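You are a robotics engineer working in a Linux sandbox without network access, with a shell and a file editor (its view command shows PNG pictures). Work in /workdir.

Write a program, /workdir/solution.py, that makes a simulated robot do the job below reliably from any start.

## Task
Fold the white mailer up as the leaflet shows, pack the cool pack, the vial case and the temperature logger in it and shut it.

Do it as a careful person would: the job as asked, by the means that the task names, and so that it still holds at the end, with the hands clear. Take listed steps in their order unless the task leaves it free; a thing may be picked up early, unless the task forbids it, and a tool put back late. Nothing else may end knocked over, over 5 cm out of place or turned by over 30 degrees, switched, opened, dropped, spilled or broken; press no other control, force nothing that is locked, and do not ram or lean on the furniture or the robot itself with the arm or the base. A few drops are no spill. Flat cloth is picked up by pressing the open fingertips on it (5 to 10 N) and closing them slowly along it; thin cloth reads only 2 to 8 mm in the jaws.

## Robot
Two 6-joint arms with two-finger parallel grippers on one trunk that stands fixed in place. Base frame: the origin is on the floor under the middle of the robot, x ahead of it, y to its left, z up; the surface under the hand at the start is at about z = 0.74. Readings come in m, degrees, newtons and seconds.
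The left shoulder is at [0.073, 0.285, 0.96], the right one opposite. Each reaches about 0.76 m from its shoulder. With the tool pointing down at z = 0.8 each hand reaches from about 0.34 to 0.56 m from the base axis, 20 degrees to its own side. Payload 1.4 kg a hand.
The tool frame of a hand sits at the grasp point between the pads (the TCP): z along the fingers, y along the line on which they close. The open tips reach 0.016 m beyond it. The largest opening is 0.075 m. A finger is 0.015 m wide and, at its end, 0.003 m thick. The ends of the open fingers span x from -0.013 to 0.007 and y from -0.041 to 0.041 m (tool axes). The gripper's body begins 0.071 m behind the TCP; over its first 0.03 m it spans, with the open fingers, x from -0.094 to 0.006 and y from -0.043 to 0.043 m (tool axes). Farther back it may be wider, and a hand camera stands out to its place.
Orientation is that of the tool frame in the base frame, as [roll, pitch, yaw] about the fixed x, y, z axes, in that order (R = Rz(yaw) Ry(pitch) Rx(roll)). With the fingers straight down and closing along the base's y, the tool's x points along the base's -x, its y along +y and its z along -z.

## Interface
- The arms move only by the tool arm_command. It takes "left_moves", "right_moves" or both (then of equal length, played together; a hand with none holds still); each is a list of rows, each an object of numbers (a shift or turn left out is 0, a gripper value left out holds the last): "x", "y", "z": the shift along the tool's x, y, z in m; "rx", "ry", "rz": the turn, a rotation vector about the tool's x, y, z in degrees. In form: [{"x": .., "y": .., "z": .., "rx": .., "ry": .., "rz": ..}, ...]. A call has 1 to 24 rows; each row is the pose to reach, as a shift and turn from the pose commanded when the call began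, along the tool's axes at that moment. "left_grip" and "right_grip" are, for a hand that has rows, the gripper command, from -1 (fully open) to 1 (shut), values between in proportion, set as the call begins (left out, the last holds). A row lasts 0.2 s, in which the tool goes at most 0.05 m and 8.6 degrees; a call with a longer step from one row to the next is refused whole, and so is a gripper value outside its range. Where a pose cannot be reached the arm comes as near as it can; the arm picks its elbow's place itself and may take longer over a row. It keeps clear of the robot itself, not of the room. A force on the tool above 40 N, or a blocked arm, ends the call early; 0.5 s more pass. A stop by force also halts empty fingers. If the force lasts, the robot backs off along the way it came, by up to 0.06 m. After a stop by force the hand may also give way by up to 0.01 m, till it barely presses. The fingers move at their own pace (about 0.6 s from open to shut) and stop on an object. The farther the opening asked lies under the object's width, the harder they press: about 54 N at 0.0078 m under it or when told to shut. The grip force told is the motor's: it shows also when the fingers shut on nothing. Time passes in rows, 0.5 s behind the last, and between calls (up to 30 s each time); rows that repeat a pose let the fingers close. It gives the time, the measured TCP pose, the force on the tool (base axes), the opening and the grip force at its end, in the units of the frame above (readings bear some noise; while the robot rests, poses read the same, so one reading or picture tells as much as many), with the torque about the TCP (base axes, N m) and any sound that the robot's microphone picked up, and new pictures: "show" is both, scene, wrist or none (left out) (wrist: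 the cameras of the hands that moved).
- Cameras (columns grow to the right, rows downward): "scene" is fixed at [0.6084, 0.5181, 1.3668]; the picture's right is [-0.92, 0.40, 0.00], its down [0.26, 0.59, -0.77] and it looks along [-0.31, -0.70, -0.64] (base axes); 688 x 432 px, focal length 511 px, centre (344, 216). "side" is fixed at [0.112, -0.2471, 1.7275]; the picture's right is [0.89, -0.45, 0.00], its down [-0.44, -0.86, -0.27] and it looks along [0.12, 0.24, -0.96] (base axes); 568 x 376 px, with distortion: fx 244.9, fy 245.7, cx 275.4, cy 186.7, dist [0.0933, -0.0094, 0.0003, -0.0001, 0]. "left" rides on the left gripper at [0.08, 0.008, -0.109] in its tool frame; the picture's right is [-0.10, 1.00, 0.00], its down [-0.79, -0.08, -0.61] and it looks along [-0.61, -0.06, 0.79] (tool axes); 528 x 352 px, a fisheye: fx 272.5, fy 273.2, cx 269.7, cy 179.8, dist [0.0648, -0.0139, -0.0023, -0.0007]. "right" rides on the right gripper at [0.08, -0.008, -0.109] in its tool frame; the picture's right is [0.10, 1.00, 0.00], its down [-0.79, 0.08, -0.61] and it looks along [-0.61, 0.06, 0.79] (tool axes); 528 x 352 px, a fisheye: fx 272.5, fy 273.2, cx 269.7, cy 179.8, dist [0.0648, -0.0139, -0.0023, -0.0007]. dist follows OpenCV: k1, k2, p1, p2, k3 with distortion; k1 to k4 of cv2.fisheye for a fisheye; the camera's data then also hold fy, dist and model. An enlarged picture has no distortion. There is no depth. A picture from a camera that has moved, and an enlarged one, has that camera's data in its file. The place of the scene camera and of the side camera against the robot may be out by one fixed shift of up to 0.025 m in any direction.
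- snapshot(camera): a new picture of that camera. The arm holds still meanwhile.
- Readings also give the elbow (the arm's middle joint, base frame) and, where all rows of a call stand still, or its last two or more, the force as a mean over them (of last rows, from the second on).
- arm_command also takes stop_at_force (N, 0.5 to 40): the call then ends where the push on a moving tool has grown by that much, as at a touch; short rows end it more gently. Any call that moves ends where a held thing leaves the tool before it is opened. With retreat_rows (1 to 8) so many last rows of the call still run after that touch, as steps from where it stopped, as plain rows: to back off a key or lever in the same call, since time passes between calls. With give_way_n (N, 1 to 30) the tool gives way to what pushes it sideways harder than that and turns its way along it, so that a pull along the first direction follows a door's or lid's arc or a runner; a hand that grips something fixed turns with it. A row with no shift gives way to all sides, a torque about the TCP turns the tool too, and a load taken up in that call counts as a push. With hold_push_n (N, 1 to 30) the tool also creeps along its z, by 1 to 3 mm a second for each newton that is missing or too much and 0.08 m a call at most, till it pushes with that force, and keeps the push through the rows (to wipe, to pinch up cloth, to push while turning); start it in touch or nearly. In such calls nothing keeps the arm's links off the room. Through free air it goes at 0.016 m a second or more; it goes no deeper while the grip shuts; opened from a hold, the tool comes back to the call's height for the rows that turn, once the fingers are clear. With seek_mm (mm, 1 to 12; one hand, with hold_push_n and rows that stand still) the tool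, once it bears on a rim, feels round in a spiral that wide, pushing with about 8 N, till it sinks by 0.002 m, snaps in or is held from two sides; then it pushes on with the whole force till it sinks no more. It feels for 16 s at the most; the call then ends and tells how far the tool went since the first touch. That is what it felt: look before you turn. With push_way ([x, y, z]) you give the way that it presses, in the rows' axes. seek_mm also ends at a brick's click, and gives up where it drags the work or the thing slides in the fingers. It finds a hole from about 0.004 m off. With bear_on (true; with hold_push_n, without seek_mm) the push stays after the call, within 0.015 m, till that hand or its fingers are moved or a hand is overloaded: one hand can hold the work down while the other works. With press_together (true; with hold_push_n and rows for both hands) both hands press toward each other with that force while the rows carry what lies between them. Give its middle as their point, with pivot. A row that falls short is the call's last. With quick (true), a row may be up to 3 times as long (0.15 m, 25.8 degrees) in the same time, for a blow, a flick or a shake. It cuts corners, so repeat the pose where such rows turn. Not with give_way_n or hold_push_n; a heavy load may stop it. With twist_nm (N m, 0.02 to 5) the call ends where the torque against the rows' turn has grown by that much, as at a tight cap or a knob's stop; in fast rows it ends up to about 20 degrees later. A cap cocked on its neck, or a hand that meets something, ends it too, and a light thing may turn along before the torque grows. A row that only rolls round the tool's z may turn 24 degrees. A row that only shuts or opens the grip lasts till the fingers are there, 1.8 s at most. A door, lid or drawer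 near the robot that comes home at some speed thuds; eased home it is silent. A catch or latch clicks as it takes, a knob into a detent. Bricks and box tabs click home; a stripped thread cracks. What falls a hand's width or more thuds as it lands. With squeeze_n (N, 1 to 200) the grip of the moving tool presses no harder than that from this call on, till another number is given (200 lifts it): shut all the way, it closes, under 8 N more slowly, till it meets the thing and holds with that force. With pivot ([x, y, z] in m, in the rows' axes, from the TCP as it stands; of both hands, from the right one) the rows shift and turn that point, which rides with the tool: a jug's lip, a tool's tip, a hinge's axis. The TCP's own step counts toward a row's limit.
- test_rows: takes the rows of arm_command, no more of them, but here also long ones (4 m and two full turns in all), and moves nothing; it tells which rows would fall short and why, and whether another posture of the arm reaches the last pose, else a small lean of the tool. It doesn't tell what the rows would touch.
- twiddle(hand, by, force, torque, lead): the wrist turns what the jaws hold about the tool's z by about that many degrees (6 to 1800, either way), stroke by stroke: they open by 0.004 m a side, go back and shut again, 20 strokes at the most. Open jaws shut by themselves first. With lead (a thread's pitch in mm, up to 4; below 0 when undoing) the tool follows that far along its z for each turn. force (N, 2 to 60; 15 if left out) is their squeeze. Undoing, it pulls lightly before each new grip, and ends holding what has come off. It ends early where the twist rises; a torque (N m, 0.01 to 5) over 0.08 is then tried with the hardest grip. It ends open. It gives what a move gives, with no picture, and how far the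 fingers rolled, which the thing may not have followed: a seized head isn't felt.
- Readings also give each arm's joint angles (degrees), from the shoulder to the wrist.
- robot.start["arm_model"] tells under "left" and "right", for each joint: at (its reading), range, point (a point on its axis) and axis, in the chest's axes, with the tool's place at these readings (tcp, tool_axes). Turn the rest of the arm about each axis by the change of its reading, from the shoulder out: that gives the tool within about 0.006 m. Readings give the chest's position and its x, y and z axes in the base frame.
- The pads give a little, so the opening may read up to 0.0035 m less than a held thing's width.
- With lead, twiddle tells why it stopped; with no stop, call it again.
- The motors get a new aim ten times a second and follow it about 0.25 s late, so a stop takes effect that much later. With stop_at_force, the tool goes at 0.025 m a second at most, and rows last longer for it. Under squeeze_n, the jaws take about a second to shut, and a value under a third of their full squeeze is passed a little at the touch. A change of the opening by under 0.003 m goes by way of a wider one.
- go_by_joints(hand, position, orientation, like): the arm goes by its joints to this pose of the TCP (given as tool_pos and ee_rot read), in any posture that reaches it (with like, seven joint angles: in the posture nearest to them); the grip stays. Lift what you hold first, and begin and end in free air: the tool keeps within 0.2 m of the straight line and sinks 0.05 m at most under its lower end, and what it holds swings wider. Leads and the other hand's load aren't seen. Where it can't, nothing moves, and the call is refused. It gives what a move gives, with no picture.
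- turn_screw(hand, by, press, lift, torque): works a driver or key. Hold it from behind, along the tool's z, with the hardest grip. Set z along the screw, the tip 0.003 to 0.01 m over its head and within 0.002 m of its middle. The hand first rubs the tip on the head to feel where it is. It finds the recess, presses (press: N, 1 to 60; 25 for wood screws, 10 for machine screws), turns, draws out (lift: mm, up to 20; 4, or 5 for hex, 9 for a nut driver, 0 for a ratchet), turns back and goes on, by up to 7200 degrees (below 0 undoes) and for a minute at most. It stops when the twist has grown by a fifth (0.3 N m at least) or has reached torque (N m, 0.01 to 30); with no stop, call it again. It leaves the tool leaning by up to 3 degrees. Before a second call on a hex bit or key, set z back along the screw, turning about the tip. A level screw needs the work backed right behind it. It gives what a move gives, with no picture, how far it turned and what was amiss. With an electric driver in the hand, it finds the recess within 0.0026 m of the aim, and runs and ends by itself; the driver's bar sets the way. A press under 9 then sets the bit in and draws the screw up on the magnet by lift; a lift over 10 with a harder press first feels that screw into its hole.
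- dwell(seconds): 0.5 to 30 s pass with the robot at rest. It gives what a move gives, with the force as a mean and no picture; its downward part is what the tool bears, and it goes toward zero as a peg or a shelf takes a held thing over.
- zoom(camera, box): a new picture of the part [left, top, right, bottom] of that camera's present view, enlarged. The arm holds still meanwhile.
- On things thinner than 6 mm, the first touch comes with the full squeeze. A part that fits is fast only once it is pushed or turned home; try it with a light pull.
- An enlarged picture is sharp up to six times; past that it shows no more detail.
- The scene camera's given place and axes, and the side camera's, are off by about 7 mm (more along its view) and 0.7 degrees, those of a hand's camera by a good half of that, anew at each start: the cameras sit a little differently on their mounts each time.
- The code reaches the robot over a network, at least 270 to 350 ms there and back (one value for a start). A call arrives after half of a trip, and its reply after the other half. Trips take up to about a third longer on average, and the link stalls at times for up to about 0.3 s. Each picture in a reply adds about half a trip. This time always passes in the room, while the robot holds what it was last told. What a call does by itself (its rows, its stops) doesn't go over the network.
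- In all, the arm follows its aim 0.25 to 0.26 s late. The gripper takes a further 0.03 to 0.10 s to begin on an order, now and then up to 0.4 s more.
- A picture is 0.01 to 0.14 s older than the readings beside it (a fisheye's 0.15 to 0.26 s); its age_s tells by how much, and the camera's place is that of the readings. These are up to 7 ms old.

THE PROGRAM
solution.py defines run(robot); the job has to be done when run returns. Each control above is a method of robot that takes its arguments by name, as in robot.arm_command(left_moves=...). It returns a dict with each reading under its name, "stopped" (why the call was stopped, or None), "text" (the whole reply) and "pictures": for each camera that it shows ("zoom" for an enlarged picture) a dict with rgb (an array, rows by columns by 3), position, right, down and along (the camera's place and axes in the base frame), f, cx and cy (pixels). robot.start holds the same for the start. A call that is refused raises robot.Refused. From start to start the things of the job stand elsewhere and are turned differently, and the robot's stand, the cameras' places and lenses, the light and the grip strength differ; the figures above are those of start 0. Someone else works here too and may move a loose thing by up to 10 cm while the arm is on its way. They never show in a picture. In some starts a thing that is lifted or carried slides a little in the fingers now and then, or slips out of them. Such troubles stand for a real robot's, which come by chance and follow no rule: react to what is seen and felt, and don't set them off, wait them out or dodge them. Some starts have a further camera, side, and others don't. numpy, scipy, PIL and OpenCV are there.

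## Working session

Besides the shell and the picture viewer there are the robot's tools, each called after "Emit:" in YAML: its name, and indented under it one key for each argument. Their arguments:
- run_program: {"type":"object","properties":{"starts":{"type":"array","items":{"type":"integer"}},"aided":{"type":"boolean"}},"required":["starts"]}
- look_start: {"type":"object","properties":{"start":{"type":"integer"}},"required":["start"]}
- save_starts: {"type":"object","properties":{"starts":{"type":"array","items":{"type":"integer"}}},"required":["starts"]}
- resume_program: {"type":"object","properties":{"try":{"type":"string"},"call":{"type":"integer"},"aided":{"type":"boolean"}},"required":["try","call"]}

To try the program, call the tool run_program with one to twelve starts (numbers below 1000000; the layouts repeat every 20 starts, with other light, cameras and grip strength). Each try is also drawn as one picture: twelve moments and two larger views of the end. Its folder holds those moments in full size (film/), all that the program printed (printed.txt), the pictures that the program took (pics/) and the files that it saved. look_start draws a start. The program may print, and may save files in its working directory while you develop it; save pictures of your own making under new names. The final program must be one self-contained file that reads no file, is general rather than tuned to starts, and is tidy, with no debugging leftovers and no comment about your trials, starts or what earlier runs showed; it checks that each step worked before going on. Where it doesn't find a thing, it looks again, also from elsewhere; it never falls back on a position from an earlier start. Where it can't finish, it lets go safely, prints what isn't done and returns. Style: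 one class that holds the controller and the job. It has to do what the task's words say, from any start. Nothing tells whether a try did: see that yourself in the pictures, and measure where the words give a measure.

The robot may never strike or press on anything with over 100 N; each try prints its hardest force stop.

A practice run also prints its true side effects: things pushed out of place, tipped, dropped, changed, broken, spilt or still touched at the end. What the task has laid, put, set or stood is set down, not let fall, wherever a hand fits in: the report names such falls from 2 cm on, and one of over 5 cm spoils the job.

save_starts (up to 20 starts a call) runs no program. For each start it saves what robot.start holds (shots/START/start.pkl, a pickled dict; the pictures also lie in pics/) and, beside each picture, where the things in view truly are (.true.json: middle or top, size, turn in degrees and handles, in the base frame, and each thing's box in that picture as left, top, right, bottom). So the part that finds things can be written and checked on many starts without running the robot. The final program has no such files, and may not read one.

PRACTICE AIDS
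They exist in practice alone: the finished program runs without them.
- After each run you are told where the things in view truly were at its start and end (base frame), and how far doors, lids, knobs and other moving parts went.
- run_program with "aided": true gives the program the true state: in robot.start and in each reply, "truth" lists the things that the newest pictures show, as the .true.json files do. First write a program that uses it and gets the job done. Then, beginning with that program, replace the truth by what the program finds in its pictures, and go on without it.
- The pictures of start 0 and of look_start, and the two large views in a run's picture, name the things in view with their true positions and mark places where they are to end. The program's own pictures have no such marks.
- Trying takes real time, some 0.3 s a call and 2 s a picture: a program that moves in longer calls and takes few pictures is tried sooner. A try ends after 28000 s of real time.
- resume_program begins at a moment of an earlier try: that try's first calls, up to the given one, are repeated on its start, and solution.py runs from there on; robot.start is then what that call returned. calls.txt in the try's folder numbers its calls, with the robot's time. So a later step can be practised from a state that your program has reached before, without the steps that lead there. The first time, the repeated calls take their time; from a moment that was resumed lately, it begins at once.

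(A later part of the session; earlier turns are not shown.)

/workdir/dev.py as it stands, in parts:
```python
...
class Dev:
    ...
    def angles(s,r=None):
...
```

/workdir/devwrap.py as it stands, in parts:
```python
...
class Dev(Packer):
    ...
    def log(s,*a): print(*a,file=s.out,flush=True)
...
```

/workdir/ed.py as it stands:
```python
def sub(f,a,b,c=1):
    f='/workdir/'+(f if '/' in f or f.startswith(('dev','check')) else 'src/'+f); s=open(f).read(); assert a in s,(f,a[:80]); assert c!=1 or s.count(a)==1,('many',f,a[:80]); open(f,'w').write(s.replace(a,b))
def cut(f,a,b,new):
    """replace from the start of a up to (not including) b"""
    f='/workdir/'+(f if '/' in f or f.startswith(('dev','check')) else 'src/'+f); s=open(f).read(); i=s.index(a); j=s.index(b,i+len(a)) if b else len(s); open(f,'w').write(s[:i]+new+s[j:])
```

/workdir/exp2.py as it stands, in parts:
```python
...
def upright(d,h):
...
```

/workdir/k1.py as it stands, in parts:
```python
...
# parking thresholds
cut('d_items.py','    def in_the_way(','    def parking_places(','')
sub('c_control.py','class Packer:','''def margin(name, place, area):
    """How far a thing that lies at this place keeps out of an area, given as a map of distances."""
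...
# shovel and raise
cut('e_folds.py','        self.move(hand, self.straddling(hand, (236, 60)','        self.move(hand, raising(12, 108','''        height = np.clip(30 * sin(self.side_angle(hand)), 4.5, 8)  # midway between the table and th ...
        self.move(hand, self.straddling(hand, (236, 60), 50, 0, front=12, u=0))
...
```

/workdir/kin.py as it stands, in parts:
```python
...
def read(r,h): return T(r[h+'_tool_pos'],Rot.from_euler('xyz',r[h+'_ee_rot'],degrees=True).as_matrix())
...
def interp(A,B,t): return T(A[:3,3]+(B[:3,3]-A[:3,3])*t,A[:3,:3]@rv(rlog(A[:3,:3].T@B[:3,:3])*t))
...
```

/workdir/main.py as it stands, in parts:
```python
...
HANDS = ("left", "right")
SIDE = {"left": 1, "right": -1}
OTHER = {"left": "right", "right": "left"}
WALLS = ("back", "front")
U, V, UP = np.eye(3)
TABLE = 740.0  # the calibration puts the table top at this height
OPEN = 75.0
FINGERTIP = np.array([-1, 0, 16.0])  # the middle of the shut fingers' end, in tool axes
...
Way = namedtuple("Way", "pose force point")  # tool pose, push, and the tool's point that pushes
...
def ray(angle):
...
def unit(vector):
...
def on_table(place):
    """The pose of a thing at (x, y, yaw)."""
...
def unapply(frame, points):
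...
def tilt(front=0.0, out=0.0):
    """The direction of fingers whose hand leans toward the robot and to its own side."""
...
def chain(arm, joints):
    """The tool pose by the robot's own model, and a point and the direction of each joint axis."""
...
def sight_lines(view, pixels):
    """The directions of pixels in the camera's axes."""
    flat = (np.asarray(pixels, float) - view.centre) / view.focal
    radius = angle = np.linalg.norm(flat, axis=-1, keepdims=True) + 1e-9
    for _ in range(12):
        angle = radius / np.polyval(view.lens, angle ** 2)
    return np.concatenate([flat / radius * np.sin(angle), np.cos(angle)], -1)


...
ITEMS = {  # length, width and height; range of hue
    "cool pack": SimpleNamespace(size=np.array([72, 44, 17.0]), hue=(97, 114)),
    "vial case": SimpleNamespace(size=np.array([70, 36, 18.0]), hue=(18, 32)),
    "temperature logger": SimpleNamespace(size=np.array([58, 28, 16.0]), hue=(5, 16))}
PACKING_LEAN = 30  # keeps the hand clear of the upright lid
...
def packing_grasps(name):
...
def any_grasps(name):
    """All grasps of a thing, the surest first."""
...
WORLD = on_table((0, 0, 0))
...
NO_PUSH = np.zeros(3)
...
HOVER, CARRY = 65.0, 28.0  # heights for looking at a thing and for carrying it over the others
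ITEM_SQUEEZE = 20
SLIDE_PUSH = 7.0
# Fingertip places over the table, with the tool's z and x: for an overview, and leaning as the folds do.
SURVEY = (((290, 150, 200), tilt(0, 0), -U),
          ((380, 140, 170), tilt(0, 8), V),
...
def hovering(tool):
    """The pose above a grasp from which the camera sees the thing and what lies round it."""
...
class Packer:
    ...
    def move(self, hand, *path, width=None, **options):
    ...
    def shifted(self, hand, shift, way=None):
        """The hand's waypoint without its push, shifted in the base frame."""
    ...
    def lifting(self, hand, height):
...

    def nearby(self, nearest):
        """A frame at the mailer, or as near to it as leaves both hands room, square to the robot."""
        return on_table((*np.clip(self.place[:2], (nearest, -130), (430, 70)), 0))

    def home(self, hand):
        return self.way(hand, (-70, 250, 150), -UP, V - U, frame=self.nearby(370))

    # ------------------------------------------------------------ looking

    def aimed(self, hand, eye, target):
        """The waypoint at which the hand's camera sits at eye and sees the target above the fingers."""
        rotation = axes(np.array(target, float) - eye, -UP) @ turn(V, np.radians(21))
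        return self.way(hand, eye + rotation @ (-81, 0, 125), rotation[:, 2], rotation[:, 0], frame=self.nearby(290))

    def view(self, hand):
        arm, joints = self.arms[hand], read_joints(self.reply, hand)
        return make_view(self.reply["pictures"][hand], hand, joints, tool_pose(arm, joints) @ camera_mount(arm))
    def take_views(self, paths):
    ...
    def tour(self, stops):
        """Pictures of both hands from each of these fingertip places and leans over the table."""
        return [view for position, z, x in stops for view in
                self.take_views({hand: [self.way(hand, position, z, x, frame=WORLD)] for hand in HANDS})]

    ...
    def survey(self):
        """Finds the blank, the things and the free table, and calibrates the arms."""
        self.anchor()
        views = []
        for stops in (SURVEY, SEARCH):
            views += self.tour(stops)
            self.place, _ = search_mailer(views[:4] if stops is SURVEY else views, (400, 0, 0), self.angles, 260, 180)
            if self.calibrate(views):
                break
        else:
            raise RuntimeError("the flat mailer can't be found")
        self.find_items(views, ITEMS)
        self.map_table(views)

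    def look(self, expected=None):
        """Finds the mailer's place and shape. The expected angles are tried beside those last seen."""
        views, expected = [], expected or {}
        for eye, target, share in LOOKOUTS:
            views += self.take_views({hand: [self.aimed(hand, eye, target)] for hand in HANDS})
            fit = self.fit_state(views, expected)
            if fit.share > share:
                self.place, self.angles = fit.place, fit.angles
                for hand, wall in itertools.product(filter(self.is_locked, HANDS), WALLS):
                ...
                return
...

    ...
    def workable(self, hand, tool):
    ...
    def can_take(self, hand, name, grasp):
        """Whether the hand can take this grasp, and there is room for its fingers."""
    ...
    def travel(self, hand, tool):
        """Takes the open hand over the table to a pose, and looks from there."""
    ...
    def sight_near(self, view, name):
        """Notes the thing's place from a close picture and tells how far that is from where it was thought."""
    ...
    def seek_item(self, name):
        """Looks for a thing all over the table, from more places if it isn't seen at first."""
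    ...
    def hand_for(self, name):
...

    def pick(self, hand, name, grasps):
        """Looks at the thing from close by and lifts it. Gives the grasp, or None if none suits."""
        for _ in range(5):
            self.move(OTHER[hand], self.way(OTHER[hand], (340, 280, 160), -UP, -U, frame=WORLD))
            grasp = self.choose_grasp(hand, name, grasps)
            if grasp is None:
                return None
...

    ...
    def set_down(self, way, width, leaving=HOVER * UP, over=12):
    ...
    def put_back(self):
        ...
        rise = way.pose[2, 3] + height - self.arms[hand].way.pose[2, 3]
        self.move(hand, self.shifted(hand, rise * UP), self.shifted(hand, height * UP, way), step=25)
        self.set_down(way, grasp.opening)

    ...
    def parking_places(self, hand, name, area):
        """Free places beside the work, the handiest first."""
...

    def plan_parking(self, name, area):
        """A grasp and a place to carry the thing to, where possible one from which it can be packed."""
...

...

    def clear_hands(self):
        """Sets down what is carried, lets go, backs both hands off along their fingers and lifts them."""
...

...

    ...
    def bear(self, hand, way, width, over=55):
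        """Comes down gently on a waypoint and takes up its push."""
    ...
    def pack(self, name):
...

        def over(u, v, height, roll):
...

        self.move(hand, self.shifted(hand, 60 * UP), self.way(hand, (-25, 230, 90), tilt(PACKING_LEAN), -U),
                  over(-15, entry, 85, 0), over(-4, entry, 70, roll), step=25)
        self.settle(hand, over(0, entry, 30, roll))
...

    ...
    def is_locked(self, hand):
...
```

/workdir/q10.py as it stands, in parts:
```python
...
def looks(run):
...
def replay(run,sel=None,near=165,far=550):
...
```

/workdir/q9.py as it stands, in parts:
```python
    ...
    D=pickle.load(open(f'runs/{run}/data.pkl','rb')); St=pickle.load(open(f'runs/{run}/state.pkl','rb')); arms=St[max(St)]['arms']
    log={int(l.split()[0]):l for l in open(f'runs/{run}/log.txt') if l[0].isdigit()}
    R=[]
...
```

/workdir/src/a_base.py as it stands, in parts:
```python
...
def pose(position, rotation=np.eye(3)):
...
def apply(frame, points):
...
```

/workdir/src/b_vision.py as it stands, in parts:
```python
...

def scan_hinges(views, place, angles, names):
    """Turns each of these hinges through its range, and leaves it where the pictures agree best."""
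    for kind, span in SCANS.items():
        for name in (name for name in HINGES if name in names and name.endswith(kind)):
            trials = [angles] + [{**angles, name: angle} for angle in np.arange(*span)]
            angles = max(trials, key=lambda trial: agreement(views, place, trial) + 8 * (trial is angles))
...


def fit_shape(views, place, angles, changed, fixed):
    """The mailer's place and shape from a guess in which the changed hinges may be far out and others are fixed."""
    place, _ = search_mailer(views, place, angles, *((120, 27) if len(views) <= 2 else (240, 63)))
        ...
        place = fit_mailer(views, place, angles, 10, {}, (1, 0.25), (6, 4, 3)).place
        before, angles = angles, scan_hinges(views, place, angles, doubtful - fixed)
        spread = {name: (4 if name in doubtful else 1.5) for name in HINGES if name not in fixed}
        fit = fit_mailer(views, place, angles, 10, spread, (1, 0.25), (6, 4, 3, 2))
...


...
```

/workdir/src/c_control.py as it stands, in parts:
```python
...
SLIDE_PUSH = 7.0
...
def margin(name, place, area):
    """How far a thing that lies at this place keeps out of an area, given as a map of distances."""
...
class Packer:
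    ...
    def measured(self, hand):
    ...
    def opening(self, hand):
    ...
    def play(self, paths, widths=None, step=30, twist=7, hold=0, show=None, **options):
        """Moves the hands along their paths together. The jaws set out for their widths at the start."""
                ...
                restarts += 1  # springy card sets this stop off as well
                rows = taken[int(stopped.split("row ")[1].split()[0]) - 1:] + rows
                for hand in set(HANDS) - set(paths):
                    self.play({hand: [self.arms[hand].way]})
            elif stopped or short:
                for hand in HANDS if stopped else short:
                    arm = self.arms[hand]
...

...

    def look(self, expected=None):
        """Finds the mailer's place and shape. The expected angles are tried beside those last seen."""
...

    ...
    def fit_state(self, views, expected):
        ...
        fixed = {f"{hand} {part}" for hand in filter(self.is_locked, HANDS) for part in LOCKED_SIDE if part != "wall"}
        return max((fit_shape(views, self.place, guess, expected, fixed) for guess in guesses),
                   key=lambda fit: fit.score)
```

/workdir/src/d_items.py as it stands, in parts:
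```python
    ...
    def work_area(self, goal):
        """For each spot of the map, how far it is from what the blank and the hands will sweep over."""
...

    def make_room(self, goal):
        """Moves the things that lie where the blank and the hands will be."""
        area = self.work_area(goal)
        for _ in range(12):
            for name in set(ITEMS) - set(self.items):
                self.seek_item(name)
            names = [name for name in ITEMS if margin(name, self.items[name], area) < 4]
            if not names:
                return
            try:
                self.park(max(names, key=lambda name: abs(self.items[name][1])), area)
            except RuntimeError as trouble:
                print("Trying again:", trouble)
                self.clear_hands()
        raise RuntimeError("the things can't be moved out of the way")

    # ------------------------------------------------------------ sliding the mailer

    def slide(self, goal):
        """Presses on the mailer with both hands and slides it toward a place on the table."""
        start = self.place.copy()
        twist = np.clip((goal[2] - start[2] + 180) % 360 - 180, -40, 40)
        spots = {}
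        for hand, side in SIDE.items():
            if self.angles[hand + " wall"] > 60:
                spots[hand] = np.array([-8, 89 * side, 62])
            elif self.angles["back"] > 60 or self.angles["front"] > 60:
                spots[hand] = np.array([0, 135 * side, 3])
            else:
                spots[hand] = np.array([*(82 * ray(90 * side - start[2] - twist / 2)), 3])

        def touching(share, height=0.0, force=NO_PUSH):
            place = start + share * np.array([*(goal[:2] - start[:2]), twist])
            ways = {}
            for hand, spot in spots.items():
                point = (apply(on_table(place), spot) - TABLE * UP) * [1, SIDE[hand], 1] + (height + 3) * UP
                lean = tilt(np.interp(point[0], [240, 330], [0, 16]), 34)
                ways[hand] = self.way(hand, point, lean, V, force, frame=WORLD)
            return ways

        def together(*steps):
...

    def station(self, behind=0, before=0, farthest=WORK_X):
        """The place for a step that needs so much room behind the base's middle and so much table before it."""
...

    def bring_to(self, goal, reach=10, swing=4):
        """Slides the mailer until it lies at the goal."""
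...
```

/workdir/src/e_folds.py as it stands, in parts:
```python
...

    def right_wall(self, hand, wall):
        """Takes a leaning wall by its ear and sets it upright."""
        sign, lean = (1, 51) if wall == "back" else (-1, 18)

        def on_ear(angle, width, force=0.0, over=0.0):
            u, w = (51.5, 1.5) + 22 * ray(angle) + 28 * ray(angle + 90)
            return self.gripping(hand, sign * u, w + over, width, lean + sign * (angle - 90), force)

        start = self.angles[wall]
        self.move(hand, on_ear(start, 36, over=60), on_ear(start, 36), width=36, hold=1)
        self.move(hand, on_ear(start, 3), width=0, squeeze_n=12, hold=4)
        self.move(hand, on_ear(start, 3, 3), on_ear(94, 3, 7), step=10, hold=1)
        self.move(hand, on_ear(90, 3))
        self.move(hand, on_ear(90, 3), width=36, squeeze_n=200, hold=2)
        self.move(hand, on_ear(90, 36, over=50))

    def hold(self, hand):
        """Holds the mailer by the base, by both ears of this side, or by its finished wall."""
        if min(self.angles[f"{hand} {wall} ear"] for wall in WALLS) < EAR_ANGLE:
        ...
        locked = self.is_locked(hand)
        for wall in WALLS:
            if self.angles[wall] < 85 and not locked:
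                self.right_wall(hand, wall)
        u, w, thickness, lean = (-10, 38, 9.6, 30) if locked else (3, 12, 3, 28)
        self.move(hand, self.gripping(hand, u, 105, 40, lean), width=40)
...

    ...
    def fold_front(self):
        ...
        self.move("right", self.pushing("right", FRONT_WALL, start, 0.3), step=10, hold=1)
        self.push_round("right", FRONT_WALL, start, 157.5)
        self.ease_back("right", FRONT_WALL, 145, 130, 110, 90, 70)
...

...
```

```bash
cd /workdir && python - <<'E'
from ed import *
# way round the lid
sub('c_control.py','''    # ------------------------------------------------------------ looking
''','''    def beside_lid(self, hand):
        return self.way(hand, (0, 270, 110), tilt(15, 0), -U, frame=self.nearby(380))

    def detour(self, hand, *tools):
        """The waypoint that leads round the upright lid, if the hand or one of these poses lies beyond it."""
        beyond = any(unapply(self.box, tool[:3, 3])[0] > 45 for tool in (self.arms[hand].way.pose, *tools))
        return [self.beside_lid(hand)] if beyond and self.angles["back"] > 60 else []

    # ------------------------------------------------------------ looking
''')
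sub('c_control.py','''        return [view for position, z, x in stops for view in
                self.take_views({hand: [self.way(hand, position, z, x, frame=WORLD)] for hand in HANDS})]''',
'''        views = []
        for position, z, x in stops:
            ways = {hand: self.way(hand, position, z, x, frame=WORLD) for hand in HANDS}
            views += self.take_views({hand: [*self.detour(hand, way.pose), way] for hand, way in ways.items()})
        return views''')
sub('c_control.py','''self.take_views({hand: [self.aimed(hand, eye, target)] for hand in HANDS})''','''self.take_views({hand: [*self.detour(hand), self.aimed(hand, eye, target)] for hand in HANDS})''')
sub('d_items.py','''            self.move(OTHER[hand], self.way(OTHER[hand], (340, 280, 160), -UP, -U, frame=WORLD))
''','''            self.step_aside(OTHER[hand])
''')
sub('d_items.py','''    def pick(self, hand, name, grasps):''','''    def step_aside(self, hand):
        self.move(hand, *self.detour(hand), self.way(hand, (340, 280, 160), -UP, -U, frame=WORLD))

    def pick(self, hand, name, grasps):''')
sub('d_items.py','''        self.move(hand, self.shifted(hand, rise * UP), self.shifted(hand, height * UP, way), step=25)''',
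'''        self.move(hand, self.shifted(hand, rise * UP), *self.detour(hand, way.pose), self.shifted(hand, height * UP, way),
                  step=25)''')
sub('e_folds.py','''self.shifted(hand, 60 * UP), self.way(hand, (-25, 230, 90), tilt(PACKING_LEAN), -U),
                  over(-15, entry, 85, 0), over(-4, entry, 70, roll), step=25)''','''self.shifted(hand, 60 * UP), self.way(hand, (-25, 250, 90), tilt(PACKING_LEAN), -U),
                  over(-15, entry, 85, 0), over(-4, entry, 70, roll), step=25)''')
# parking: drag when there is no grasp
cut('d_items.py','    def plan_parking(','    def clear_hands(','''    def plan_parking(self, name, places):
        """A grasp and a place to carry the thing to, where possible one from which it can be packed."""
        hand = self.hand_for(name)
        grasps = list(itertools.islice((g for g in any_grasps(name) if self.can_take(hand, name, g)), 0, 48, 4))
        handy = (place for place in places
                 if any(self.workable(hand, on_table(place) @ grasp.tool) for grasp in packing_grasps(name)))
        return next(((grasp, place) for place in itertools.chain(handy, places) for grasp in grasps
                     if self.workable(hand, on_table(place) @ grasp.tool)), None) if grasps else None

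    def park(self, name, area):
        """Takes a thing to a free place outside an area."""
        hand = self.hand_for(name)
        places = self.parking_places(hand, name, area)
        if not places:
            raise RuntimeError(f"there is no free place for the {name}")
        plan = self.plan_parking(name, places)
        if plan is None or self.attempt % 4 == 3:
            self.drag(hand, name, places[0])
        elif self.pick(hand, name, [plan[0]]):
            grasp, place = plan
            way = Way(on_table(place) @ grasp.tool, NO_PUSH, FINGERTIP)
            self.move(hand, self.shifted(hand, CARRY * UP, way), step=25)
            self.items[name] = place
            self.set_down(way, grasp.opening)
        if self.sight_near(self.take_views({hand: [self.arms[hand].way]})[0], name) > 200:
            self.seek_item(name)

    def drag(self, hand, name, goal):
        """Presses on a thing that can't be gripped where it lies, and draws it some way toward a place."""
        def on_top(z, x, shift=NO_PUSH):
            spot = np.array([*self.items[name][:2], ITEMS[name].size[2] + 2]) + shift
            return self.way(hand, spot * [1, SIDE[hand], 1], z, x, -DRAG_PUSH * UP, frame=WORLD)

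        pull = unit([*(goal - self.items[name])[:2], 0])
        stances = ((tilt(front, out), x) for front in (0, -20, 20, -35, 35) for out in (0, 20, -20) for x in (-U, V, -V))
        z, x = next(((z, x) for z, x in stances if all(self.workable(hand, on_top(z, x, shift).pose)
                                                       for shift in (NO_PUSH, DRAG * pull))), (None, None))
        if z is None:
            raise RuntimeError(f"there is no way to move the {name}")
        self.step_aside(OTHER[hand])
        if self.sight_near(self.travel(hand, hovering(on_top(z, x).pose)), name) < 25:
            self.bear(hand, on_top(z, x), 0, 35)
            self.move(hand, on_top(z, x, DRAG * pull), step=10, hold=1)
            self.move(hand, *self.lifting(hand, HOVER))
            self.items[name][:2] += DRAG * pull[:2]

''')
sub('c_control.py','SLIDE_PUSH = 7.0\n','SLIDE_PUSH = 7.0\nDRAG, DRAG_PUSH = 65.0, 5.0\n')
sub('d_items.py','''        for _ in range(12):
            for name in set(ITEMS)''','''        for self.attempt in range(12):
            for name in set(ITEMS)''')
E
grep -n "attempt" main.py | head -20; cat check.py
```

```text
771:        self.attempt = 0  # how often the present step has been tried
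1082:        if self.angles["back"] > 60 and self.attempt < 4:  # brushing the soft lid is the last resort
1419:        outer, harder = PRY_VARIANTS[self.attempt % len(PRY_VARIANTS)]
1718:        for self.attempt in range(tries):
1749:        def attempt():
1750:            if self.angles["right wing"] < 7 or self.attempt % 3 == 2:
1756:                     self.station(288, farthest=360), attempt, tries=8)
# dry run of the steps: joint limits, gaps, room needed
import sys,pickle,inspect,numpy as np,cv2
import main; from main import *
import body,kin
ST=pickle.load(open('/workdir/shots/9/start.pkl','rb')); KK={h:kin.Kin(ST['arm_model'][h]) for h in HANDS}
DIST=[cv2.distanceTransform((RASTER!=i).astype(np.uint8),cv2.DIST_L2,5) for i in range(len(PANELS))]
def card_gap(S,box,angles,skip=()):
    P=unapply(box,S[:,:3]); best=(999,'',0)
    for i,(n,F) in enumerate(zip(PANELS,panel_frames(angles))):
        if n in skip: continue
        p=unapply(F,P); c=np.clip(np.round(p[:,:2]+300),0,599).astype(int)
        d=np.hypot(DIST[i][c[:,1],c[:,0]]+np.linalg.norm(p[:,:2]+300-c,axis=1)*(np.abs(p[:,:2]).max(1)>299),p[:,2]-1.5)-1.5-S[:,3]
        best=min(best,(d.min(),n,int(d.argmin())))
    return best
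class R: start=ST; Refused=KeyError
class Dry(Packer):
    def __init__(s,place,angles):
        super().__init__(R); s.place=np.array(place,float); s.angles.update(angles); s.reply=dict(ST); s.reply.update(stopped=None,text=''); s.rec={}; s.far=900; s.left=600; s.near=100; s.on=False
        for h in HANDS: s.move(h,s.aimed(h,*LOOKOUTS[0][:2]))
        s.on=True
    def note(s,k,v,info=''):
        if k not in s.rec or v<s.rec[k][0]:
            fr=[f for f in inspect.stack(0)[2:12] if f.filename.endswith('main.py') and f.function not in('play','move','settle','take_views','<genexpr>','bear','retire','ease_back','push_round','hold_flat','hold_floor')]
            s.rec[k]=(v,f'{fr[0].function}:{fr[0].lineno}' if fr else '',info)
    def measured(s,hand):
        w=s.arms[hand].way; f=np.linalg.norm(w.force)
        return pose(-w.force/f*(4 if f<20 and s.lagging() else 0))@w.pose if f else w.pose
    def lagging(s): return any(f.function=='push_round' for f in inspect.stack(0)[1:5])
    def opening(s,h): return max(s.arms[h].width,getattr(s,'held',0))
    def send(s,rows,options):
        for row in rows:
            S={}
            for h in HANDS:
                a=s.arms[h]; way,q,qc=row[h] if h in row else (a.way,a.joints,a.sent)
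                S[h]=(body.arm_spheres(KK[h],qc,h,a.width),body.arm_spheres(KK[h],q,h,a.width)*1000)
                if h in row and s.on:
                    m=np.degrees(np.minimum(q-a.limits[:,0],a.limits[:,1]-q)); s.note('joint',m.min(),f'{h[0]}J{m.argmin()+1}')
                    s.note('elbow',np.degrees(q[2]),h[0]); s.note('plat',1000*body.platform_gap(S[h][0]),h[0])
                    P=S[h][1][:-17-6]; P=np.vstack([P,S[h][1][-17:]]); w=P[:,2]-TABLE
                    s.note('behind',-((P[:,0]+P[:,3]*1.1-0.466*np.minimum(w,270)).max()-s.place[0]),h[0])
                    if h=='left':
                        k=P[:,0]>300; s.note('left',-((P[k,1]+P[k,3]-np.interp(w[k]-P[k,3],[70,71,135,136],[5,25,25,50])).max(initial=0)-s.place[1]))
                    B=S[h][1][S[h][1][:,3]>0]; s.note('table',(B[:,2]-B[:,3]-TABLE).min(),h[0])
                    g=card_gap(B,s.box,s.angles,s.skip)
                    if s.skip and h=='right' and s.angles['back']<60 and s.arms['left'].way.force.any() and row is rows[-1]:
                        for b in range(50,165,4):
                            for l in (0,-10,-20): gg=card_gap(S['left'][1],s.box,{**s.angles,'back':b,'lid':l},[n for n in PANELS if n not in LID]); s.note('swing',gg[0],f'{b} {gg[1:]}')
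                    pass; s.note('card',g[0],f'{h[0]} {g[1]} {g[2]}')
            if s.on: s.note('arms',1000*body.gap(S['left'][0],S['right'][0]))
        for hand,(way,joints,sent) in rows[-1].items():
            a=s.arms[hand]; a.way,a.joints,a.sent=way,joints,sent; s.reply[hand+'_joint angles']=np.insert(np.degrees(joints),2,0)
    def take_views(s,paths): s.play(paths,dict.fromkeys(paths,OPEN),step=45,twist=8); return []
    def look(s,*a,**k): s.take_views({h:[s.aimed(h,*LOOKOUTS[0][:2])] for h in HANDS})
    def seek_item(s,name): s.items[name]=np.array([450,400*(1 if name=='cool pack' else -1),0])
    def pick(s,h,name,grasps):
        s.items[name]=np.array([450,400*SIDE[h],15*SIDE[h]]); g=grasps[0]; s.on=False; s.move(OTHER[h], s.way(OTHER[h], (340, 280, 160), -UP, -U, frame=WORLD))
        s.move(h,Way(pose(CARRY*UP)@on_table(s.items[name])@g.tool,NO_PUSH,FINGERTIP),width=g.width); s.held=g.width; s.on=True; s.load=h,name,g; return g
A0={'right wing':10}; A1={**A0,'back':48}; A2={**A1,'front':6,'left inner':16,'right inner':16}
A3={**A2,'front':87,'left front ear':-33,'right front ear':-33}; A4={**A3,'back':88,'front':82,'left back ear':-33,'right back ear':-33}
A5={**A4,**{f'{h} {w} ear':85 for h in HANDS for w in('front','back')}}
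A6={**A5,**{f'{h} {w}':90 for h in HANDS for w in('wall','top','inner')},'back':86}; A7={**A6,'left wing':88,'right wing':88}; A8={**A7,'tuck':51,'back':84}
LID=('back','lid','tuck','left wing','right wing','left back ear','right back ear')
def holding(d,a,h): d.holding(a,h)
A45={**A4,'back':78,'right front ear':85,'right back ear':85}
STEPS={'looks':(A6,lambda d:[d.take_views({h:[d.aimed(h,*l[:2])] for h in HANDS}) for l in LOOKOUTS],()),'looks0':({},lambda d:[d.take_views({h:[d.aimed(h,*l[:2])] for h in HANDS}) for l in LOOKOUTS],()),'wingpry':({},lambda d:d.pry_wing(),()),'lid':(A0,lambda d:d.raise_lid(),()),'frontpry':(A1,lambda d:d.pry_front(),()),
 'sidepry':(A1,lambda d:[(d.pry_side(h),d.look()) for h in HANDS],()),'front':(A2,lambda d:d.fold_front(),()),'back':(A3,lambda d:d.fold_back(),LID),
 'earsL':(A45,lambda d:holding(d,d.fold_ears,'left'),()),'earsR':(A4,lambda d:holding(d,d.fold_ears,'right'),()),'sideL':(A5,lambda d:holding(d,d.fold_side,'left'),()),'sideR':({**A5,'right wing':0,'left wall':90,'left top':90,'left inner':90},lambda d:holding(d,d.fold_side,'right'),()),
 'retry':({**A5,'left wall':54,'left top':38,'left inner':70},lambda d:holding(d,d.fold_side,'left'),()),
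 'pack':(A6,lambda d:[(d.pack(n),d.look()) for n in SLOTS],()),'wingL':(A6,lambda d:holding(d,d.fold_wing,'left'),()),'wingR':(A6,lambda d:holding(d,d.fold_wing,'right'),()),
 'tuck':(A7,lambda d:holding(d,d.fold_tuck,'right'),LID),'shut':(A8,lambda d:d.shut_lid('right'),LID),
 'slide':({},lambda d:d.slide(d.place+[5,5,3]),()),'slide2':(A4,lambda d:d.slide(d.place+[5,5,3]),()),'slide3':(A6,lambda d:d.slide(d.place+[5,5,3]),()),'close':({},lambda d:d.tour(CLOSE_UPS),())}
def check(name,places,verbose=True):
    A,f,skip=STEPS[name]; rec={}
    for p in places:
        d=Dry(p,A); d.skip=skip
        try: f(d); d.look()
        except RuntimeError as e: d.note('fail',-1,str(e)); import traceback; print('   FAIL',p,e,[f'{x.name}:{x.lineno}' for x in traceback.extract_tb(sys.exc_info()[2])][2:5])
        for k,v in d.rec.items():
            if k not in rec or v[0]<rec[k][0]: rec[k]=v+(p,)
    lim=dict(joint=3,elbow=42,plat=15,arms=14,behind=-140,left=-435,table=8,card=4,swing=12)
    print(name,' '.join(f'{k} {rec[k][0]:.0f}' for k in lim if k in rec))
    for k in lim:
        if k in rec and rec[k][0]<lim[k]: print('      ',k,f'{rec[k][0]:.0f}',*rec[k][1:])
if __name__=='__main__':
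    names=sys.argv[1].split(',') if sys.argv[1]!='all' else STEPS
    places=eval(sys.argv[2]) if len(sys.argv)>2 else [(390,0,0)]
    for n in names: check(n,places)
```

```bash
cd /workdir && python - <<'E'
from ed import *
cut('d_items.py','    def make_room(self, goal):','    def station(','''    def make_room(self, goal):
        """Moves the things that lie where the blank and the hands will be."""
        area = self.work_area(goal)
        for _ in range(14):
            for name in set(ITEMS) - set(self.items):
                self.seek_item(name)
            names = [name for name in ITEMS if margin(name, self.items[name], area) < 4]
            if not names:
                return
            try:
                names.sort(key=lambda name: -abs(self.items[name][1]))
                self.park(names[self.attempt // 2 % len(names)], area)
            except (RuntimeError, self.robot.Refused) as trouble:
                print("Trying again:", trouble)
                self.attempt += 1
                self.clear_hands()
        raise RuntimeError("the things can't be moved out of the way")

    # ------------------------------------------------------------ sliding the mailer

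    def slide(self, goal):
        """Slides the mailer toward a place. Each hand presses on the card, or grips its side wall if that's finished."""
        start, box = self.place.copy(), self.box
        shift = np.array([*(goal[:2] - start[:2]), np.clip((goal[2] - start[2] + 180) % 360 - 180, -40, 40)])
        gripping = [hand for hand in HANDS if self.is_locked(hand)]

        def touching(hand, share, height, force):
            moved, side = on_table(start + share * shift), SIDE[hand]
            if hand in gripping:
                way = self.gripping(hand, -10, 38 + 1.3 * height, 9.6, 30)
                return Way(moved @ np.linalg.inv(box) @ way.pose, 0.4 * force, way.point)
            walled = max(self.angles[wall] for wall in WALLS) > 60
            spot = (0, 135 * side) if walled else 82 * ray(90 * side - start[2] - shift[2] / 2)
            point = (apply(moved, (*spot, 6 + height)) - TABLE * UP) * [1, side, 1]
            return self.way(hand, point, tilt(np.interp(point[0], [240, 330], [0, 16]), 34), V, force, frame=WORLD)

        def together(*steps):
            return {hand: [touching(hand, *step) for step in steps] for hand in HANDS}

        wide, push = {hand: 40 * (hand in gripping) for hand in HANDS}, -SLIDE_PUSH * UP
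        self.play(together((0, 50, NO_PUSH)), wide, squeeze_n=200)
        self.play(together((0, 12, NO_PUSH)), hold=1)
        self.play(together((0, 0, NO_PUSH), (0, 0, push)), step=7, hold=1)
        if gripping:
            self.play(together((0, 0, push)), dict.fromkeys(HANDS, 0), hold=4, squeeze_n=30)
        paths = together(*((share, 0, push) for share in (0, 0.25, 0.5, 0.75, 1)))
        for hand, path in paths.items():
            pull = path[-1].pose[:3, 3] - path[0].pose[:3, 3]
            pull *= 0.5 * abs(path[0].force[2]) / max(np.linalg.norm(pull), 6)
            paths[hand] = [way._replace(force=way.force + pull) for way in path]
        self.play(paths, step=11, hold=1)
        rest = {hand: Way(self.measured(hand), NO_PUSH, FINGERTIP) for hand in HANDS}
        if gripping:
            self.play({hand: [rest[hand]] for hand in HANDS}, wide, hold=3, squeeze_n=200)
        self.play({hand: [rest[hand], self.shifted(hand, 55 * UP, rest[hand])] for hand in HANDS})
        self.place = start + shift

''')
cut('d_items.py','    def bring_to(',None,'''    def bring_to(self, goal):
        """Slides the mailer until it lies at the goal, unless a leaning side or lid leaves nothing to hold it by."""
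        for count in range(7):
            self.place[2] = (self.place[2] + 180) % 360 - 180
            leaning = self.angles["lid"] > 20 or any(15 < self.angles[hand + " wall"] < 80 for hand in HANDS)
            slack = np.array([10, 20, 4]) * (1.6 if count > 3 or all(map(self.is_locked, HANDS)) else 1)
            if leaning or (np.abs(self.place - goal) < slack).all():
                return
            self.slide(goal)
            self.look()
        raise RuntimeError("the mailer doesn't slide into place")
''')
sub('d_items.py','''            self.drag(hand, name, places[0])''','''            self.drag(hand, name, places)''')
sub('d_items.py','''    def drag(self, hand, name, goal):
        """Presses on a thing that can't be gripped where it lies, and draws it some way toward a place."""''','''    def drag(self, hand, name, places):
        """Presses on a thing that can't be gripped where it lies, and draws it some way toward one of these places."""''')
sub('d_items.py','''        pull = unit([*(goal - self.items[name])[:2], 0])
''','''        pulls = [unit([*(place - self.items[name])[:2] + 0.01, 0]) for place in places]
        others = [place[:2] - self.items[name][:2] for other, place in self.items.items() if other != name]
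        pull = next((pull for pull in pulls if all(np.linalg.norm(to - DRAG * pull[:2]) > 80 for to in others)), pulls[0])
''')
# walls that lean in bar the inner walls
cut('e_folds.py','    def right_wall(','    def hold(self','''    def right_wall(self, hand, wall):
        """Takes a leaning wall by its ear and sets it all but upright."""
        sign, lean, goal = (1, 51, 90) if wall == "back" else (-1, 18, 87)

        def on_ear(angle, width, force=0.0, over=0.0):
            u, w = (51.5, 1.5) + 22 * ray(angle) + 28 * ray(angle + 90)
            return self.gripping(hand, sign * u, w + over, width, lean + sign * (angle - 90), force)

        start = self.angles[wall]
        beyond, force = (goal + 4, 7) if start < goal else (goal - 7, 0)
        self.move(hand, on_ear(start, 36, over=60), on_ear(start, 36), width=36, hold=1)
        self.move(hand, on_ear(start, 3), width=0, squeeze_n=12, hold=4)
        self.move(hand, on_ear(start, 3, force / 2), on_ear(beyond, 3, force), step=10, hold=1)
        self.move(hand, on_ear(goal if force else beyond + 4, 3))
        self.move(hand, self.arms[hand].way, width=36, squeeze_n=200, hold=2)
        self.move(hand, on_ear(goal, 36, over=50))

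''')
sub('e_folds.py','''        for wall in WALLS:
            if self.angles[wall] < 85 and not locked:
                self.right_wall(hand, wall)
''','''        for wall in WALLS:  # leaning out, a wall's ears bar the inner walls; leaning in, the front wall itself does
            if not locked and not 85 < self.angles[wall] < (90.3 if wall == "front" else 99):
                self.right_wall(hand, wall)
''')
sub('e_folds.py','start, 157.5)','start, 157)')
# restart with the cage a little wider
sub('c_control.py','''                rows = taken[int(stopped.split("row ")[1].split()[0]) - 1:] + rows
''','''                rows = taken[int(stopped.split("row ")[1].split()[0]) - 1:] + rows
                for hand in paths:
                    if 20 < self.arms[hand].width < OPEN - 5:
                        options[hand + "_grip"] = float(max(1 - 2 * (self.opening(hand) + 3.5) / OPEN, -1))
''')
# folded flaps do not unfold
sub('b_vision.py','''def scan_hinges(views, place, angles, names):
    """Turns each of these hinges through its range, and leaves it where the pictures agree best."""''','''def scan_hinges(views, place, angles, names, least):
    """Turns each of these hinges through its range, and leaves it where the pictures agree best."""''')
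sub('b_vision.py','''for angle in np.arange(*span)]''','''for angle in np.arange(*span) if angle > least.get(name, -90)]''')
sub('b_vision.py','''def fit_shape(views, place, angles, changed, fixed):
    """The mailer's place and shape from a guess in which the changed hinges may be far out and others are fixed."""''','''def fit_shape(views, place, angles, changed, fixed, least):
    """The mailer's place and shape from a guess.

    The changed hinges may be far out, the fixed ones are known, and some are known to be bent by at least so much.
    """''')
sub('b_vision.py','doubtful - fixed)\n','doubtful - fixed, least)\n')
sub('c_control.py','''        return max((fit_shape(views, self.place, guess, expected, fixed) for guess in guesses),''','''        least = {name: min(self.angles[name], 90) - 25 for name in ("tuck", "left wing", "right wing")}
        return max((fit_shape(views, self.place, guess, expected, fixed, least) for guess in guesses),''')
E
./build.sh; cat > /tmp/c.py <<'E'
import sys; sys.path.insert(0,'/workdir')
import re,glob,os; os.chdir('/workdir')
from q10 import *
from multiprocessing import Pool
def job(a):
    run,n=a; L=open(f'runs/{run}/log.txt').read(); m=re.search(r'near (\S+) far (\S+)',L)
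    import io,contextlib; o=io.StringIO()
    with contextlib.redirect_stdout(o):
        for s,v,f in replay(run,[n],float(m[1]),float(m[2])): print('      lid',round(f.angles['lid']),'tuck',round(f.angles['tuck']),'score',round(f.score))
    return o.getvalue()
if __name__=='__main__':
    J=[]
    for d in sorted(glob.glob('runs/06[13]*')):
        run=os.path.basename(d); prev=None
        for s,pair in looks(run):
            if s['expected'].get('lid',0)>80 and (prev is None or s['n']>prev+1) and s['n']<(470 if run=='063_start1' else 999): J.append((run,s['n']))
            prev=s['n']
    with Pool(os.cpu_count()) as p:
        for r in p.imap(job,J): print(re.sub(r"\[('|\]).*\n +",' ',r),end='',flush=True)
E
nproc; OMP_NUM_THREADS=1 OPENBLAS_NUM_THREADS=1 timeout 560 python /tmp/c.py 2>&1 | cut -c1-170
```

```text
2
061_start10 481 [-0.5 -0.3  0.3] sh 0.58 7s lid=98/91? tuck=108/88? Lw=86/89 Rt=86/80 Ri=94/100  lid 98 tuck 108 score 2151
061_start11 491 [-0.6 -0.6 -0.2] sh 0.48 9s tuck=111/88? Lw=85/89 Lt=86/95 Li=94/85 Rw=100/95 Rt=86/81 Ri=94/98  lid 92 tuck 111 score 2296
061_start11 494 [ 1.9 -0.8 -0.1] sh 0.57 10s lid=82/91 Lw=107/89 Lt=86/95 Li=94/85 Rw=109/95 Rt=86/81 Ri=94/98  lid 82 tuck 86 score 2401
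061_start12 455 [ 0.5 -0.9  0.2] sh 0.52 9s tuck=85/88? Lw=86/89 Lt=86/93 Li=94/86 Rw=96/93  lid 92 tuck 85 score 2102
061_start13 519 [-0.3 -1.  -0.4] sh 0.59 9s tuck=84/88? Rt=86/81 Ri=94/98  lid 94 tuck 84 score 2307
061_start17 505 [ 0.  -0.7  0.1] sh 0.51 10s tuck=83/88? Lw=126/89 Lt=86/95 Li=94/84 Ro=94/90 Rt=86/81 Ri=94/98  lid 92 tuck 83 score 2106
061_start18 472 [-0.6 -0.2  0.2] sh 0.49 11s tuck=109/88? Lw=122/89 Lt=86/82 Li=94/97 Rw=122/89 Rt=86/81 Ri=94/98  lid 91 tuck 109 score 2195
061_start5 485 [ 0.1 -0.7 -0.3] sh 0.37 11s lid=48/91? tuck=26/88? Lw=101/89 Lt=86/82 Li=94/98 Rw=110/89 Rt=86/81 Ri=94/98  lid 48 tuck 26 score 2039
061_start6 533 [-0.  -0.4 -0.1] sh 0.57 9s tuck=83/88? Lt=86/95 Li=94/84 Rt=86/81 Ri=94/98  lid 94 tuck 83 score 2372
061_start7 603 [-0.6 -0.7  0.4] sh 0.54 11s Lw=75/89 Lt=86/83 Rw=75/92 Ro=81/90  lid 90 tuck 86 score 2199
061_start8 618 [-1.4 -1.3 -0.1] sh 0.55 11s Lw=126/89 Lt=86/77 Li=94/102 Rw=75/92 Rt=86/80 Ri=94/99  lid 92 tuck 86 score 2307
063_start1 460 [ 1.  -0.6 -0.2] sh 0.49 8s B=88/91? lid=43/36? tuck=60/69 Lw=98/93 Lt=86/94 Li=94/85 Rw=97/92 Rt=86/81 Ri=94/98  lid 43 tuck 60 score 1931
063_start15 509 [-0.3  0.1  0.2] sh 0.58 8s lid=96/91? tuck=81/88? Rw=85/89 Rt=86/80 Ri=94/99  lid 96 tuck 81 score 2201
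063_start19 439 [ 0.4 -0.9  0. ] sh 0.51 8s tuck=83/88? Lw=86/89 Lt=86/80 Li=94/100 Rw=96/92 Rt=86/81 Ri=94/98  lid 93 tuck 83 score 2247
063_start2 498 [ 0.2 -0.4  0.2] sh 0.54 8s tuck=108/88? Lt=86/80 Li=94/99 Ro=94/90 Rt=86/79 Ri=94/100  lid 90 tuck 108 score 2221
063_start25 467 [-0.   1.1 -0. ] sh 0.43 10s lid=48/91? tuck=27/88? Lw=100/89 Lt=86/95 Li=94/84 Rt=86/82 Ri=94/98  lid 48 tuck 27 score 2055
063_start38 497 [-1.4 -1.   0.1] sh 0.57 10s tuck=112/88? Lw=86/89 Lt=86/78 Li=94/101 Rt=86/79 Ri=94/100  lid 92 tuck 112 score 2200
063_start38 525 [-1.4 -0.9  0.2] sh 0.44 6s lid=45/93? tuck=4/86? Lw=1/89 Lt=86/92 Li=94/87 Rw=5/92 Rt=86/79 Ri=94/100  lid 45 tuck 4 score 2236
063_start4 457 [-0.8 -0.3 -0.1] sh 0.59 10s Lw=122/89 Li=94/91 Rw=122/89 Rt=86/80 Ri=94/100  lid 90 tuck 86 score 2291
063_start7 494 [-0.6 -0.3  0.1] sh 0.49 10s Lw=122/89 Lt=86/95 Li=94/85 Rw=122/93 Ro=94/90  lid 90 tuck 86 score 2178
063_start8 505 [ 0.2 -0.6  0.2] sh 0.55 8s lid=87/91? tuck=85/88? Lt=86/78 Li=94/101 Rw=85/89 Rt=86/80 Ri=94/99  lid 87 tuck 85 score 2196
```

```bash
cd /workdir && python - <<'E'
import re,glob,numpy as np
for f in sorted(glob.glob('runs/06[13]*/log.txt')):
    rows=[]; out=[]
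    for l in open(f):
        m=re.match(r'(\d+) raise_side:\d+ (?:\(.*?\) )?([lr]) \[(.*?)\] e\[(.*?)\]',l)
        if m:
            p=np.array(m[3].split(),float); e=np.array(m[4].split(),float)
            if p[2]<20: rows.append(f'{p[2]-e[2]:.1f}{e[2]:+.1f}'+('>' if p[1]<225 else ''))
        elif rows: out.append(' '.join(rows)); rows=[]
    print(f.split('/')[1],' | '.join(out))
for f in sorted(glob.glob('runs/06[13]*/log.txt')):
    rows=[]; out=[]
    for l in open(f):
        m=re.match(r'(\d+) raise_lid:\d+ (?:\(.*?\) )?(r) \[(.*?)\] e\[(.*?)\]',l)
        if m:
            p=np.array(m[3].split(),float); e=np.array(m[4].split(),float)
            if p[2]<14: rows.append(f'{p[2]-e[2]:.1f}{e[2]:+.1f}')
        elif rows: out.append(' '.join(rows)); rows=[]
    print(f.split('/')[1],' | '.join(out),end=' ;; ')
E
sed -n '/ prepare t/,/ lift_lid t/p' runs/063_start38/log.txt | grep "look \[\|pry\|raise_lid" | cut -c1-150
```

```text
061_start10 8.3+1.6 7.0+1.4 6.9-1.2> | 8.2+2.0 6.6+1.5 6.5-2.5>
061_start11 8.7-0.2 8.7-1.5> | 8.7+2.8 6.4+1.9 6.4-1.4>
061_start12 8.7-0.5 8.7+1.2> | 8.6+2.7 6.5+2.3 6.5-1.1>
061_start13 8.7+1.5 7.5+1.1 7.5-2.4> | 8.6+1.6 7.4-0.6 8.9-1.6 8.9-1.6>
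061_start14 
061_start16 6.8+1.4 6.8-0.7>
061_start17 8.0+0.7 8.1-1.5> | 8.6+1.6 7.4+1.1 7.4-2.6>
061_start18 8.6-0.2 8.6+1.4> | 7.4-0.4 7.4-3.4>
061_start5 7.2+1.4 7.3-1.2> | 8.7-0.5 8.7-3.6>
061_start6 8.6+1.1 8.6-2.4> | 8.2+2.9 5.9+1.6 5.8-1.3>
061_start7 8.4-2.0 9.9-3.6 11.5-4.9 11.6-2.3> | 8.7+1.0 8.7-2.1>
061_start8 8.5-0.9 8.6-0.2> | 8.6+1.4 8.6-4.2>
063_start1 8.7+1.3 8.6+1.5> | 8.3+0.5 8.4-3.6>
063_start13 
063_start14 8.7-0.2 8.6-2.5> | 8.6+1.5 7.4+0.7 7.4-1.8>
063_start15 8.6+1.0 8.7-2.3> | 7.7+2.1 6.0+1.2 6.0+2.6> | 8.7+1.5 7.4+1.1 7.4-1.9>
063_start16 8.7-0.0 8.7-1.6>
063_start19 8.7-0.1 8.7-4.2> | 8.6+1.6 7.3+0.8 7.3-1.0>
063_start2 7.9-0.7 8.0-1.1> | 8.7+0.9 8.7-2.5>
063_start25 8.1-0.9 8.1-3.4> | 8.3+2.1 6.6+0.8 6.7-1.4>
063_start38 8.2+0.8 8.3-0.4> | 6.8+0.7 6.9-3.5>
063_start4 8.7+1.4 8.7-1.3> | 8.7+0.5 8.7-2.5>
063_start7 8.6+0.7 8.6+0.7> | 8.5+1.1 8.6-3.9>
063_start8 8.7-0.5 8.6-0.4> | 8.3+1.7 6.9-0.2 8.1-0.7 8.1-3.2>
061_start10 6.7+5.7 4.8+4.5 2.7+1.3 ;; 061_start11 6.5+4.5 5.7+4.3 2.7+1.9 ;; 061_start12 6.8+2.8 7.1+2.5 2.7+1.3 ;; 061_start13 10.0+3.3 7.3+3.1 7.0+3.0 2.7+0.3 30.5-26.9 | 10.0+3.5 7.2+3.9 6.3+3.0 2.7+0.4 ;; 061_start14  ;; 061_start16 10.0+2.7 7.8+2.8 7.4+3.3 2.7+1.6 ;; 061_start17 10.0+3.6 7.1+3.1 2.7+1.1 ;; 061_start18 10.0+2.7 7.8+1.9 2.7-0.3 ;; 061_start5 10.0+3.7 7.0+1.7 8.0+1.0 2.7+1.3 ;; 061_start6 10.0+3.6 7.1+2.5 7.4+3.2 2.7+0.1 ;; 061_start7 10.0+1.5 8.8+1.7 2.7+0.4 30.6-27.8 | 10.0+0.8 9.3-0.7 10.4-1.8 2.7+0.6 30.5-27.7 | 10.0+1.8 8.5+2.3 7.9+1.2 2.7+1.0 30.5-27.6 | 10.0+3.6 7.1+3.5 6.6+3.4 2.7+0.4 ;; 061_start8 10.0+3.9 6.8+3.3 6.8+2.5 2.7+0.4 ;; 063_start1 5.8-1.1 6.8-1.3 ;; 063_start13  ;; 063_start14 5.8+1.5 4.7+1.4 ;; 063_start15 5.0+1.1 4.2+1.3 ;; 063_start16 16.0-2.4 5.3-0.1 ;; 063_start19 5.9+2.6 3.8+1.6 ;; 063_start2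 6.5+2.5 4.4+1.2 ;; 063_start25 5.4+1.5 4.3+2.7 3.1+2.1 ;; 063_start38 8.2+0.9 ;; 063_start4 6.0+1.5 4.7+2.8 3.5+2.7 ;; 063_start7 6.6+3.0 4.1+1.8 ;; 063_start8 5.4+0.6 ;; 38 pry:1416 l [-49.3 252.2 149.7] e[-1.5  0.3 -0.3] w75 |  
45 pry:1419 r [169.1  94.1   0. ] e[-0.9  1.  -4.2] F[  0.  -0. -22.] w59 g9 |  
46 pry:1421 r [170.3  69.7  -1.1] e[ 0.3  2.2 -4.5] F[  0.  -0. -22.] w46 g5 | Rw=26 
47 pry:1424 r [170.3  88.8   8.5] e[ 0.3 16.3  3.1] F[ 0. -0. -3.] w74 | Rw=5 
48 pry:1426 r [168.7  60.6  46.2] e[-1.3 -0.9 -1.2] w75 | Rw=7 dp[-1.5  1.9  1. ]
  look [355.2 -45.9   3.3] err [-0.5  0.2  0.1] sh 0.91 7s Rw=6 amiss ['Lfe']
50 pry:1416 l [-43.3 250.7 148.8] e[-2.4 -2.  -1.2] w75 |  
57 pry:1419 r [168.4  81.8   0.3] e[-1.6 -2.6 -4.3] F[  0.  -0. -22.] w71 g6 |  
58 pry:1421 r [168.7  52.8  -1.6] e[-1.3 -3.3 -4.6] F[  0.  -0. -22.] w62 g5 | Rw=38 
59 pry:1424 r [167.9  71.5   6.9] e[-2.1  9.6  1.5] F[ 0. -0. -3.] w75 | Rw=14 
60 pry:1426 r [167.5  60.   43.6] e[-2.5 -1.5 -3.8] w75 |  
  look [355.4 -46.4   3.3] err [0.3 0.5 0.5] sh 0.90 9s Rw=14 amiss ['Lfe']
62 pry:1416 l [-43.1 252.4 149.8] e[-2.2 -0.4 -0.2] w75 |  
68 pry:1419 r [168.6  95.9  -0.2] e[-1.4  2.8 -4.4] F[  0.  -0. -22.] w54 g9 |  
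69 pry:1421 r [169.7  68.9  -2.7] e[-0.3  1.4 -6.1] F[  0.  -0. -22.] w45 g14 | Rw=39 
70 pry:1424 r [169.5  90.    8.2] e[-0.5 17.5  2.8] F[ 0. -0. -3.] w75 | Rw=16 
71 pry:1426 r [167.7  60.2  44.9] e[-2.3 -1.3 -2.5] w75 |  dp[-2.3  1.6  0.2]
  look [353.3 -45.3   4.2] err [ 0.4 -0.4  0.5] sh 0.91 11s Rw=15 amiss ['Lfe']
  look [355.8 -44.5   2.5] err [0.4 0.3 0.4] sh 0.91 2s Rw=15 amiss ['Lfe']
84 raise_lid:1484 (l e[-1.  -5.6  6.9] f[-0.3  0.6 22.3]) r [167.4 145.5  15.8] e[-2.1 -0.5 -0.2] w74 |  dp[ 2.3 -2.7 -0. ]
85 raise_lid:1485 r [169.3 143.6   9.1] e[-0.2  0.6  0.9] w74 |  dp[ 2.3 -2.7 -0. ]
86 raise_lid:1486 r [165.3  66.7  25.6] e[-0.2  0.7 -5. ] F[-0.5 -1.   1.9] w75 | Rw=26 lid=5 B=15 dp[ 3.7 -1.7  0.9]
87 raise_lid:1488 r [ 30.6  69.  111.4] e[ 7.7  3.  -3.1] F[-2.4 -0.  -0.6] w75 | Rw=18 B=99 lid=2 dp[-1.6 -4.2 -2.2] the left forearm leant on someth
88 raise_lid:1489 r [131.  157.9  84.6] e[-2.5 -2.1 -0.3] w74 | B=45 dp[-1.7 -4.2 -2.4] the left forearm leant on something, up to 4 N: 
89 raise_lid:1490 r [ 60.1 227.2 136.7] e[ 0.1 -2.8 -3.3] w74 |  dp[-1.7 -4.2 -2.4]
90 raise_lid:1491 l [-11.5  60.4  62. ] e[-2.   0.4 -2.7] w40 |  dp[-1.3 -4.7 -2.6]
  look [354.6 -48.2   0.3] err [-0.2  0.8  0.3] sh 0.83 6s B=45 Rw=17
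```

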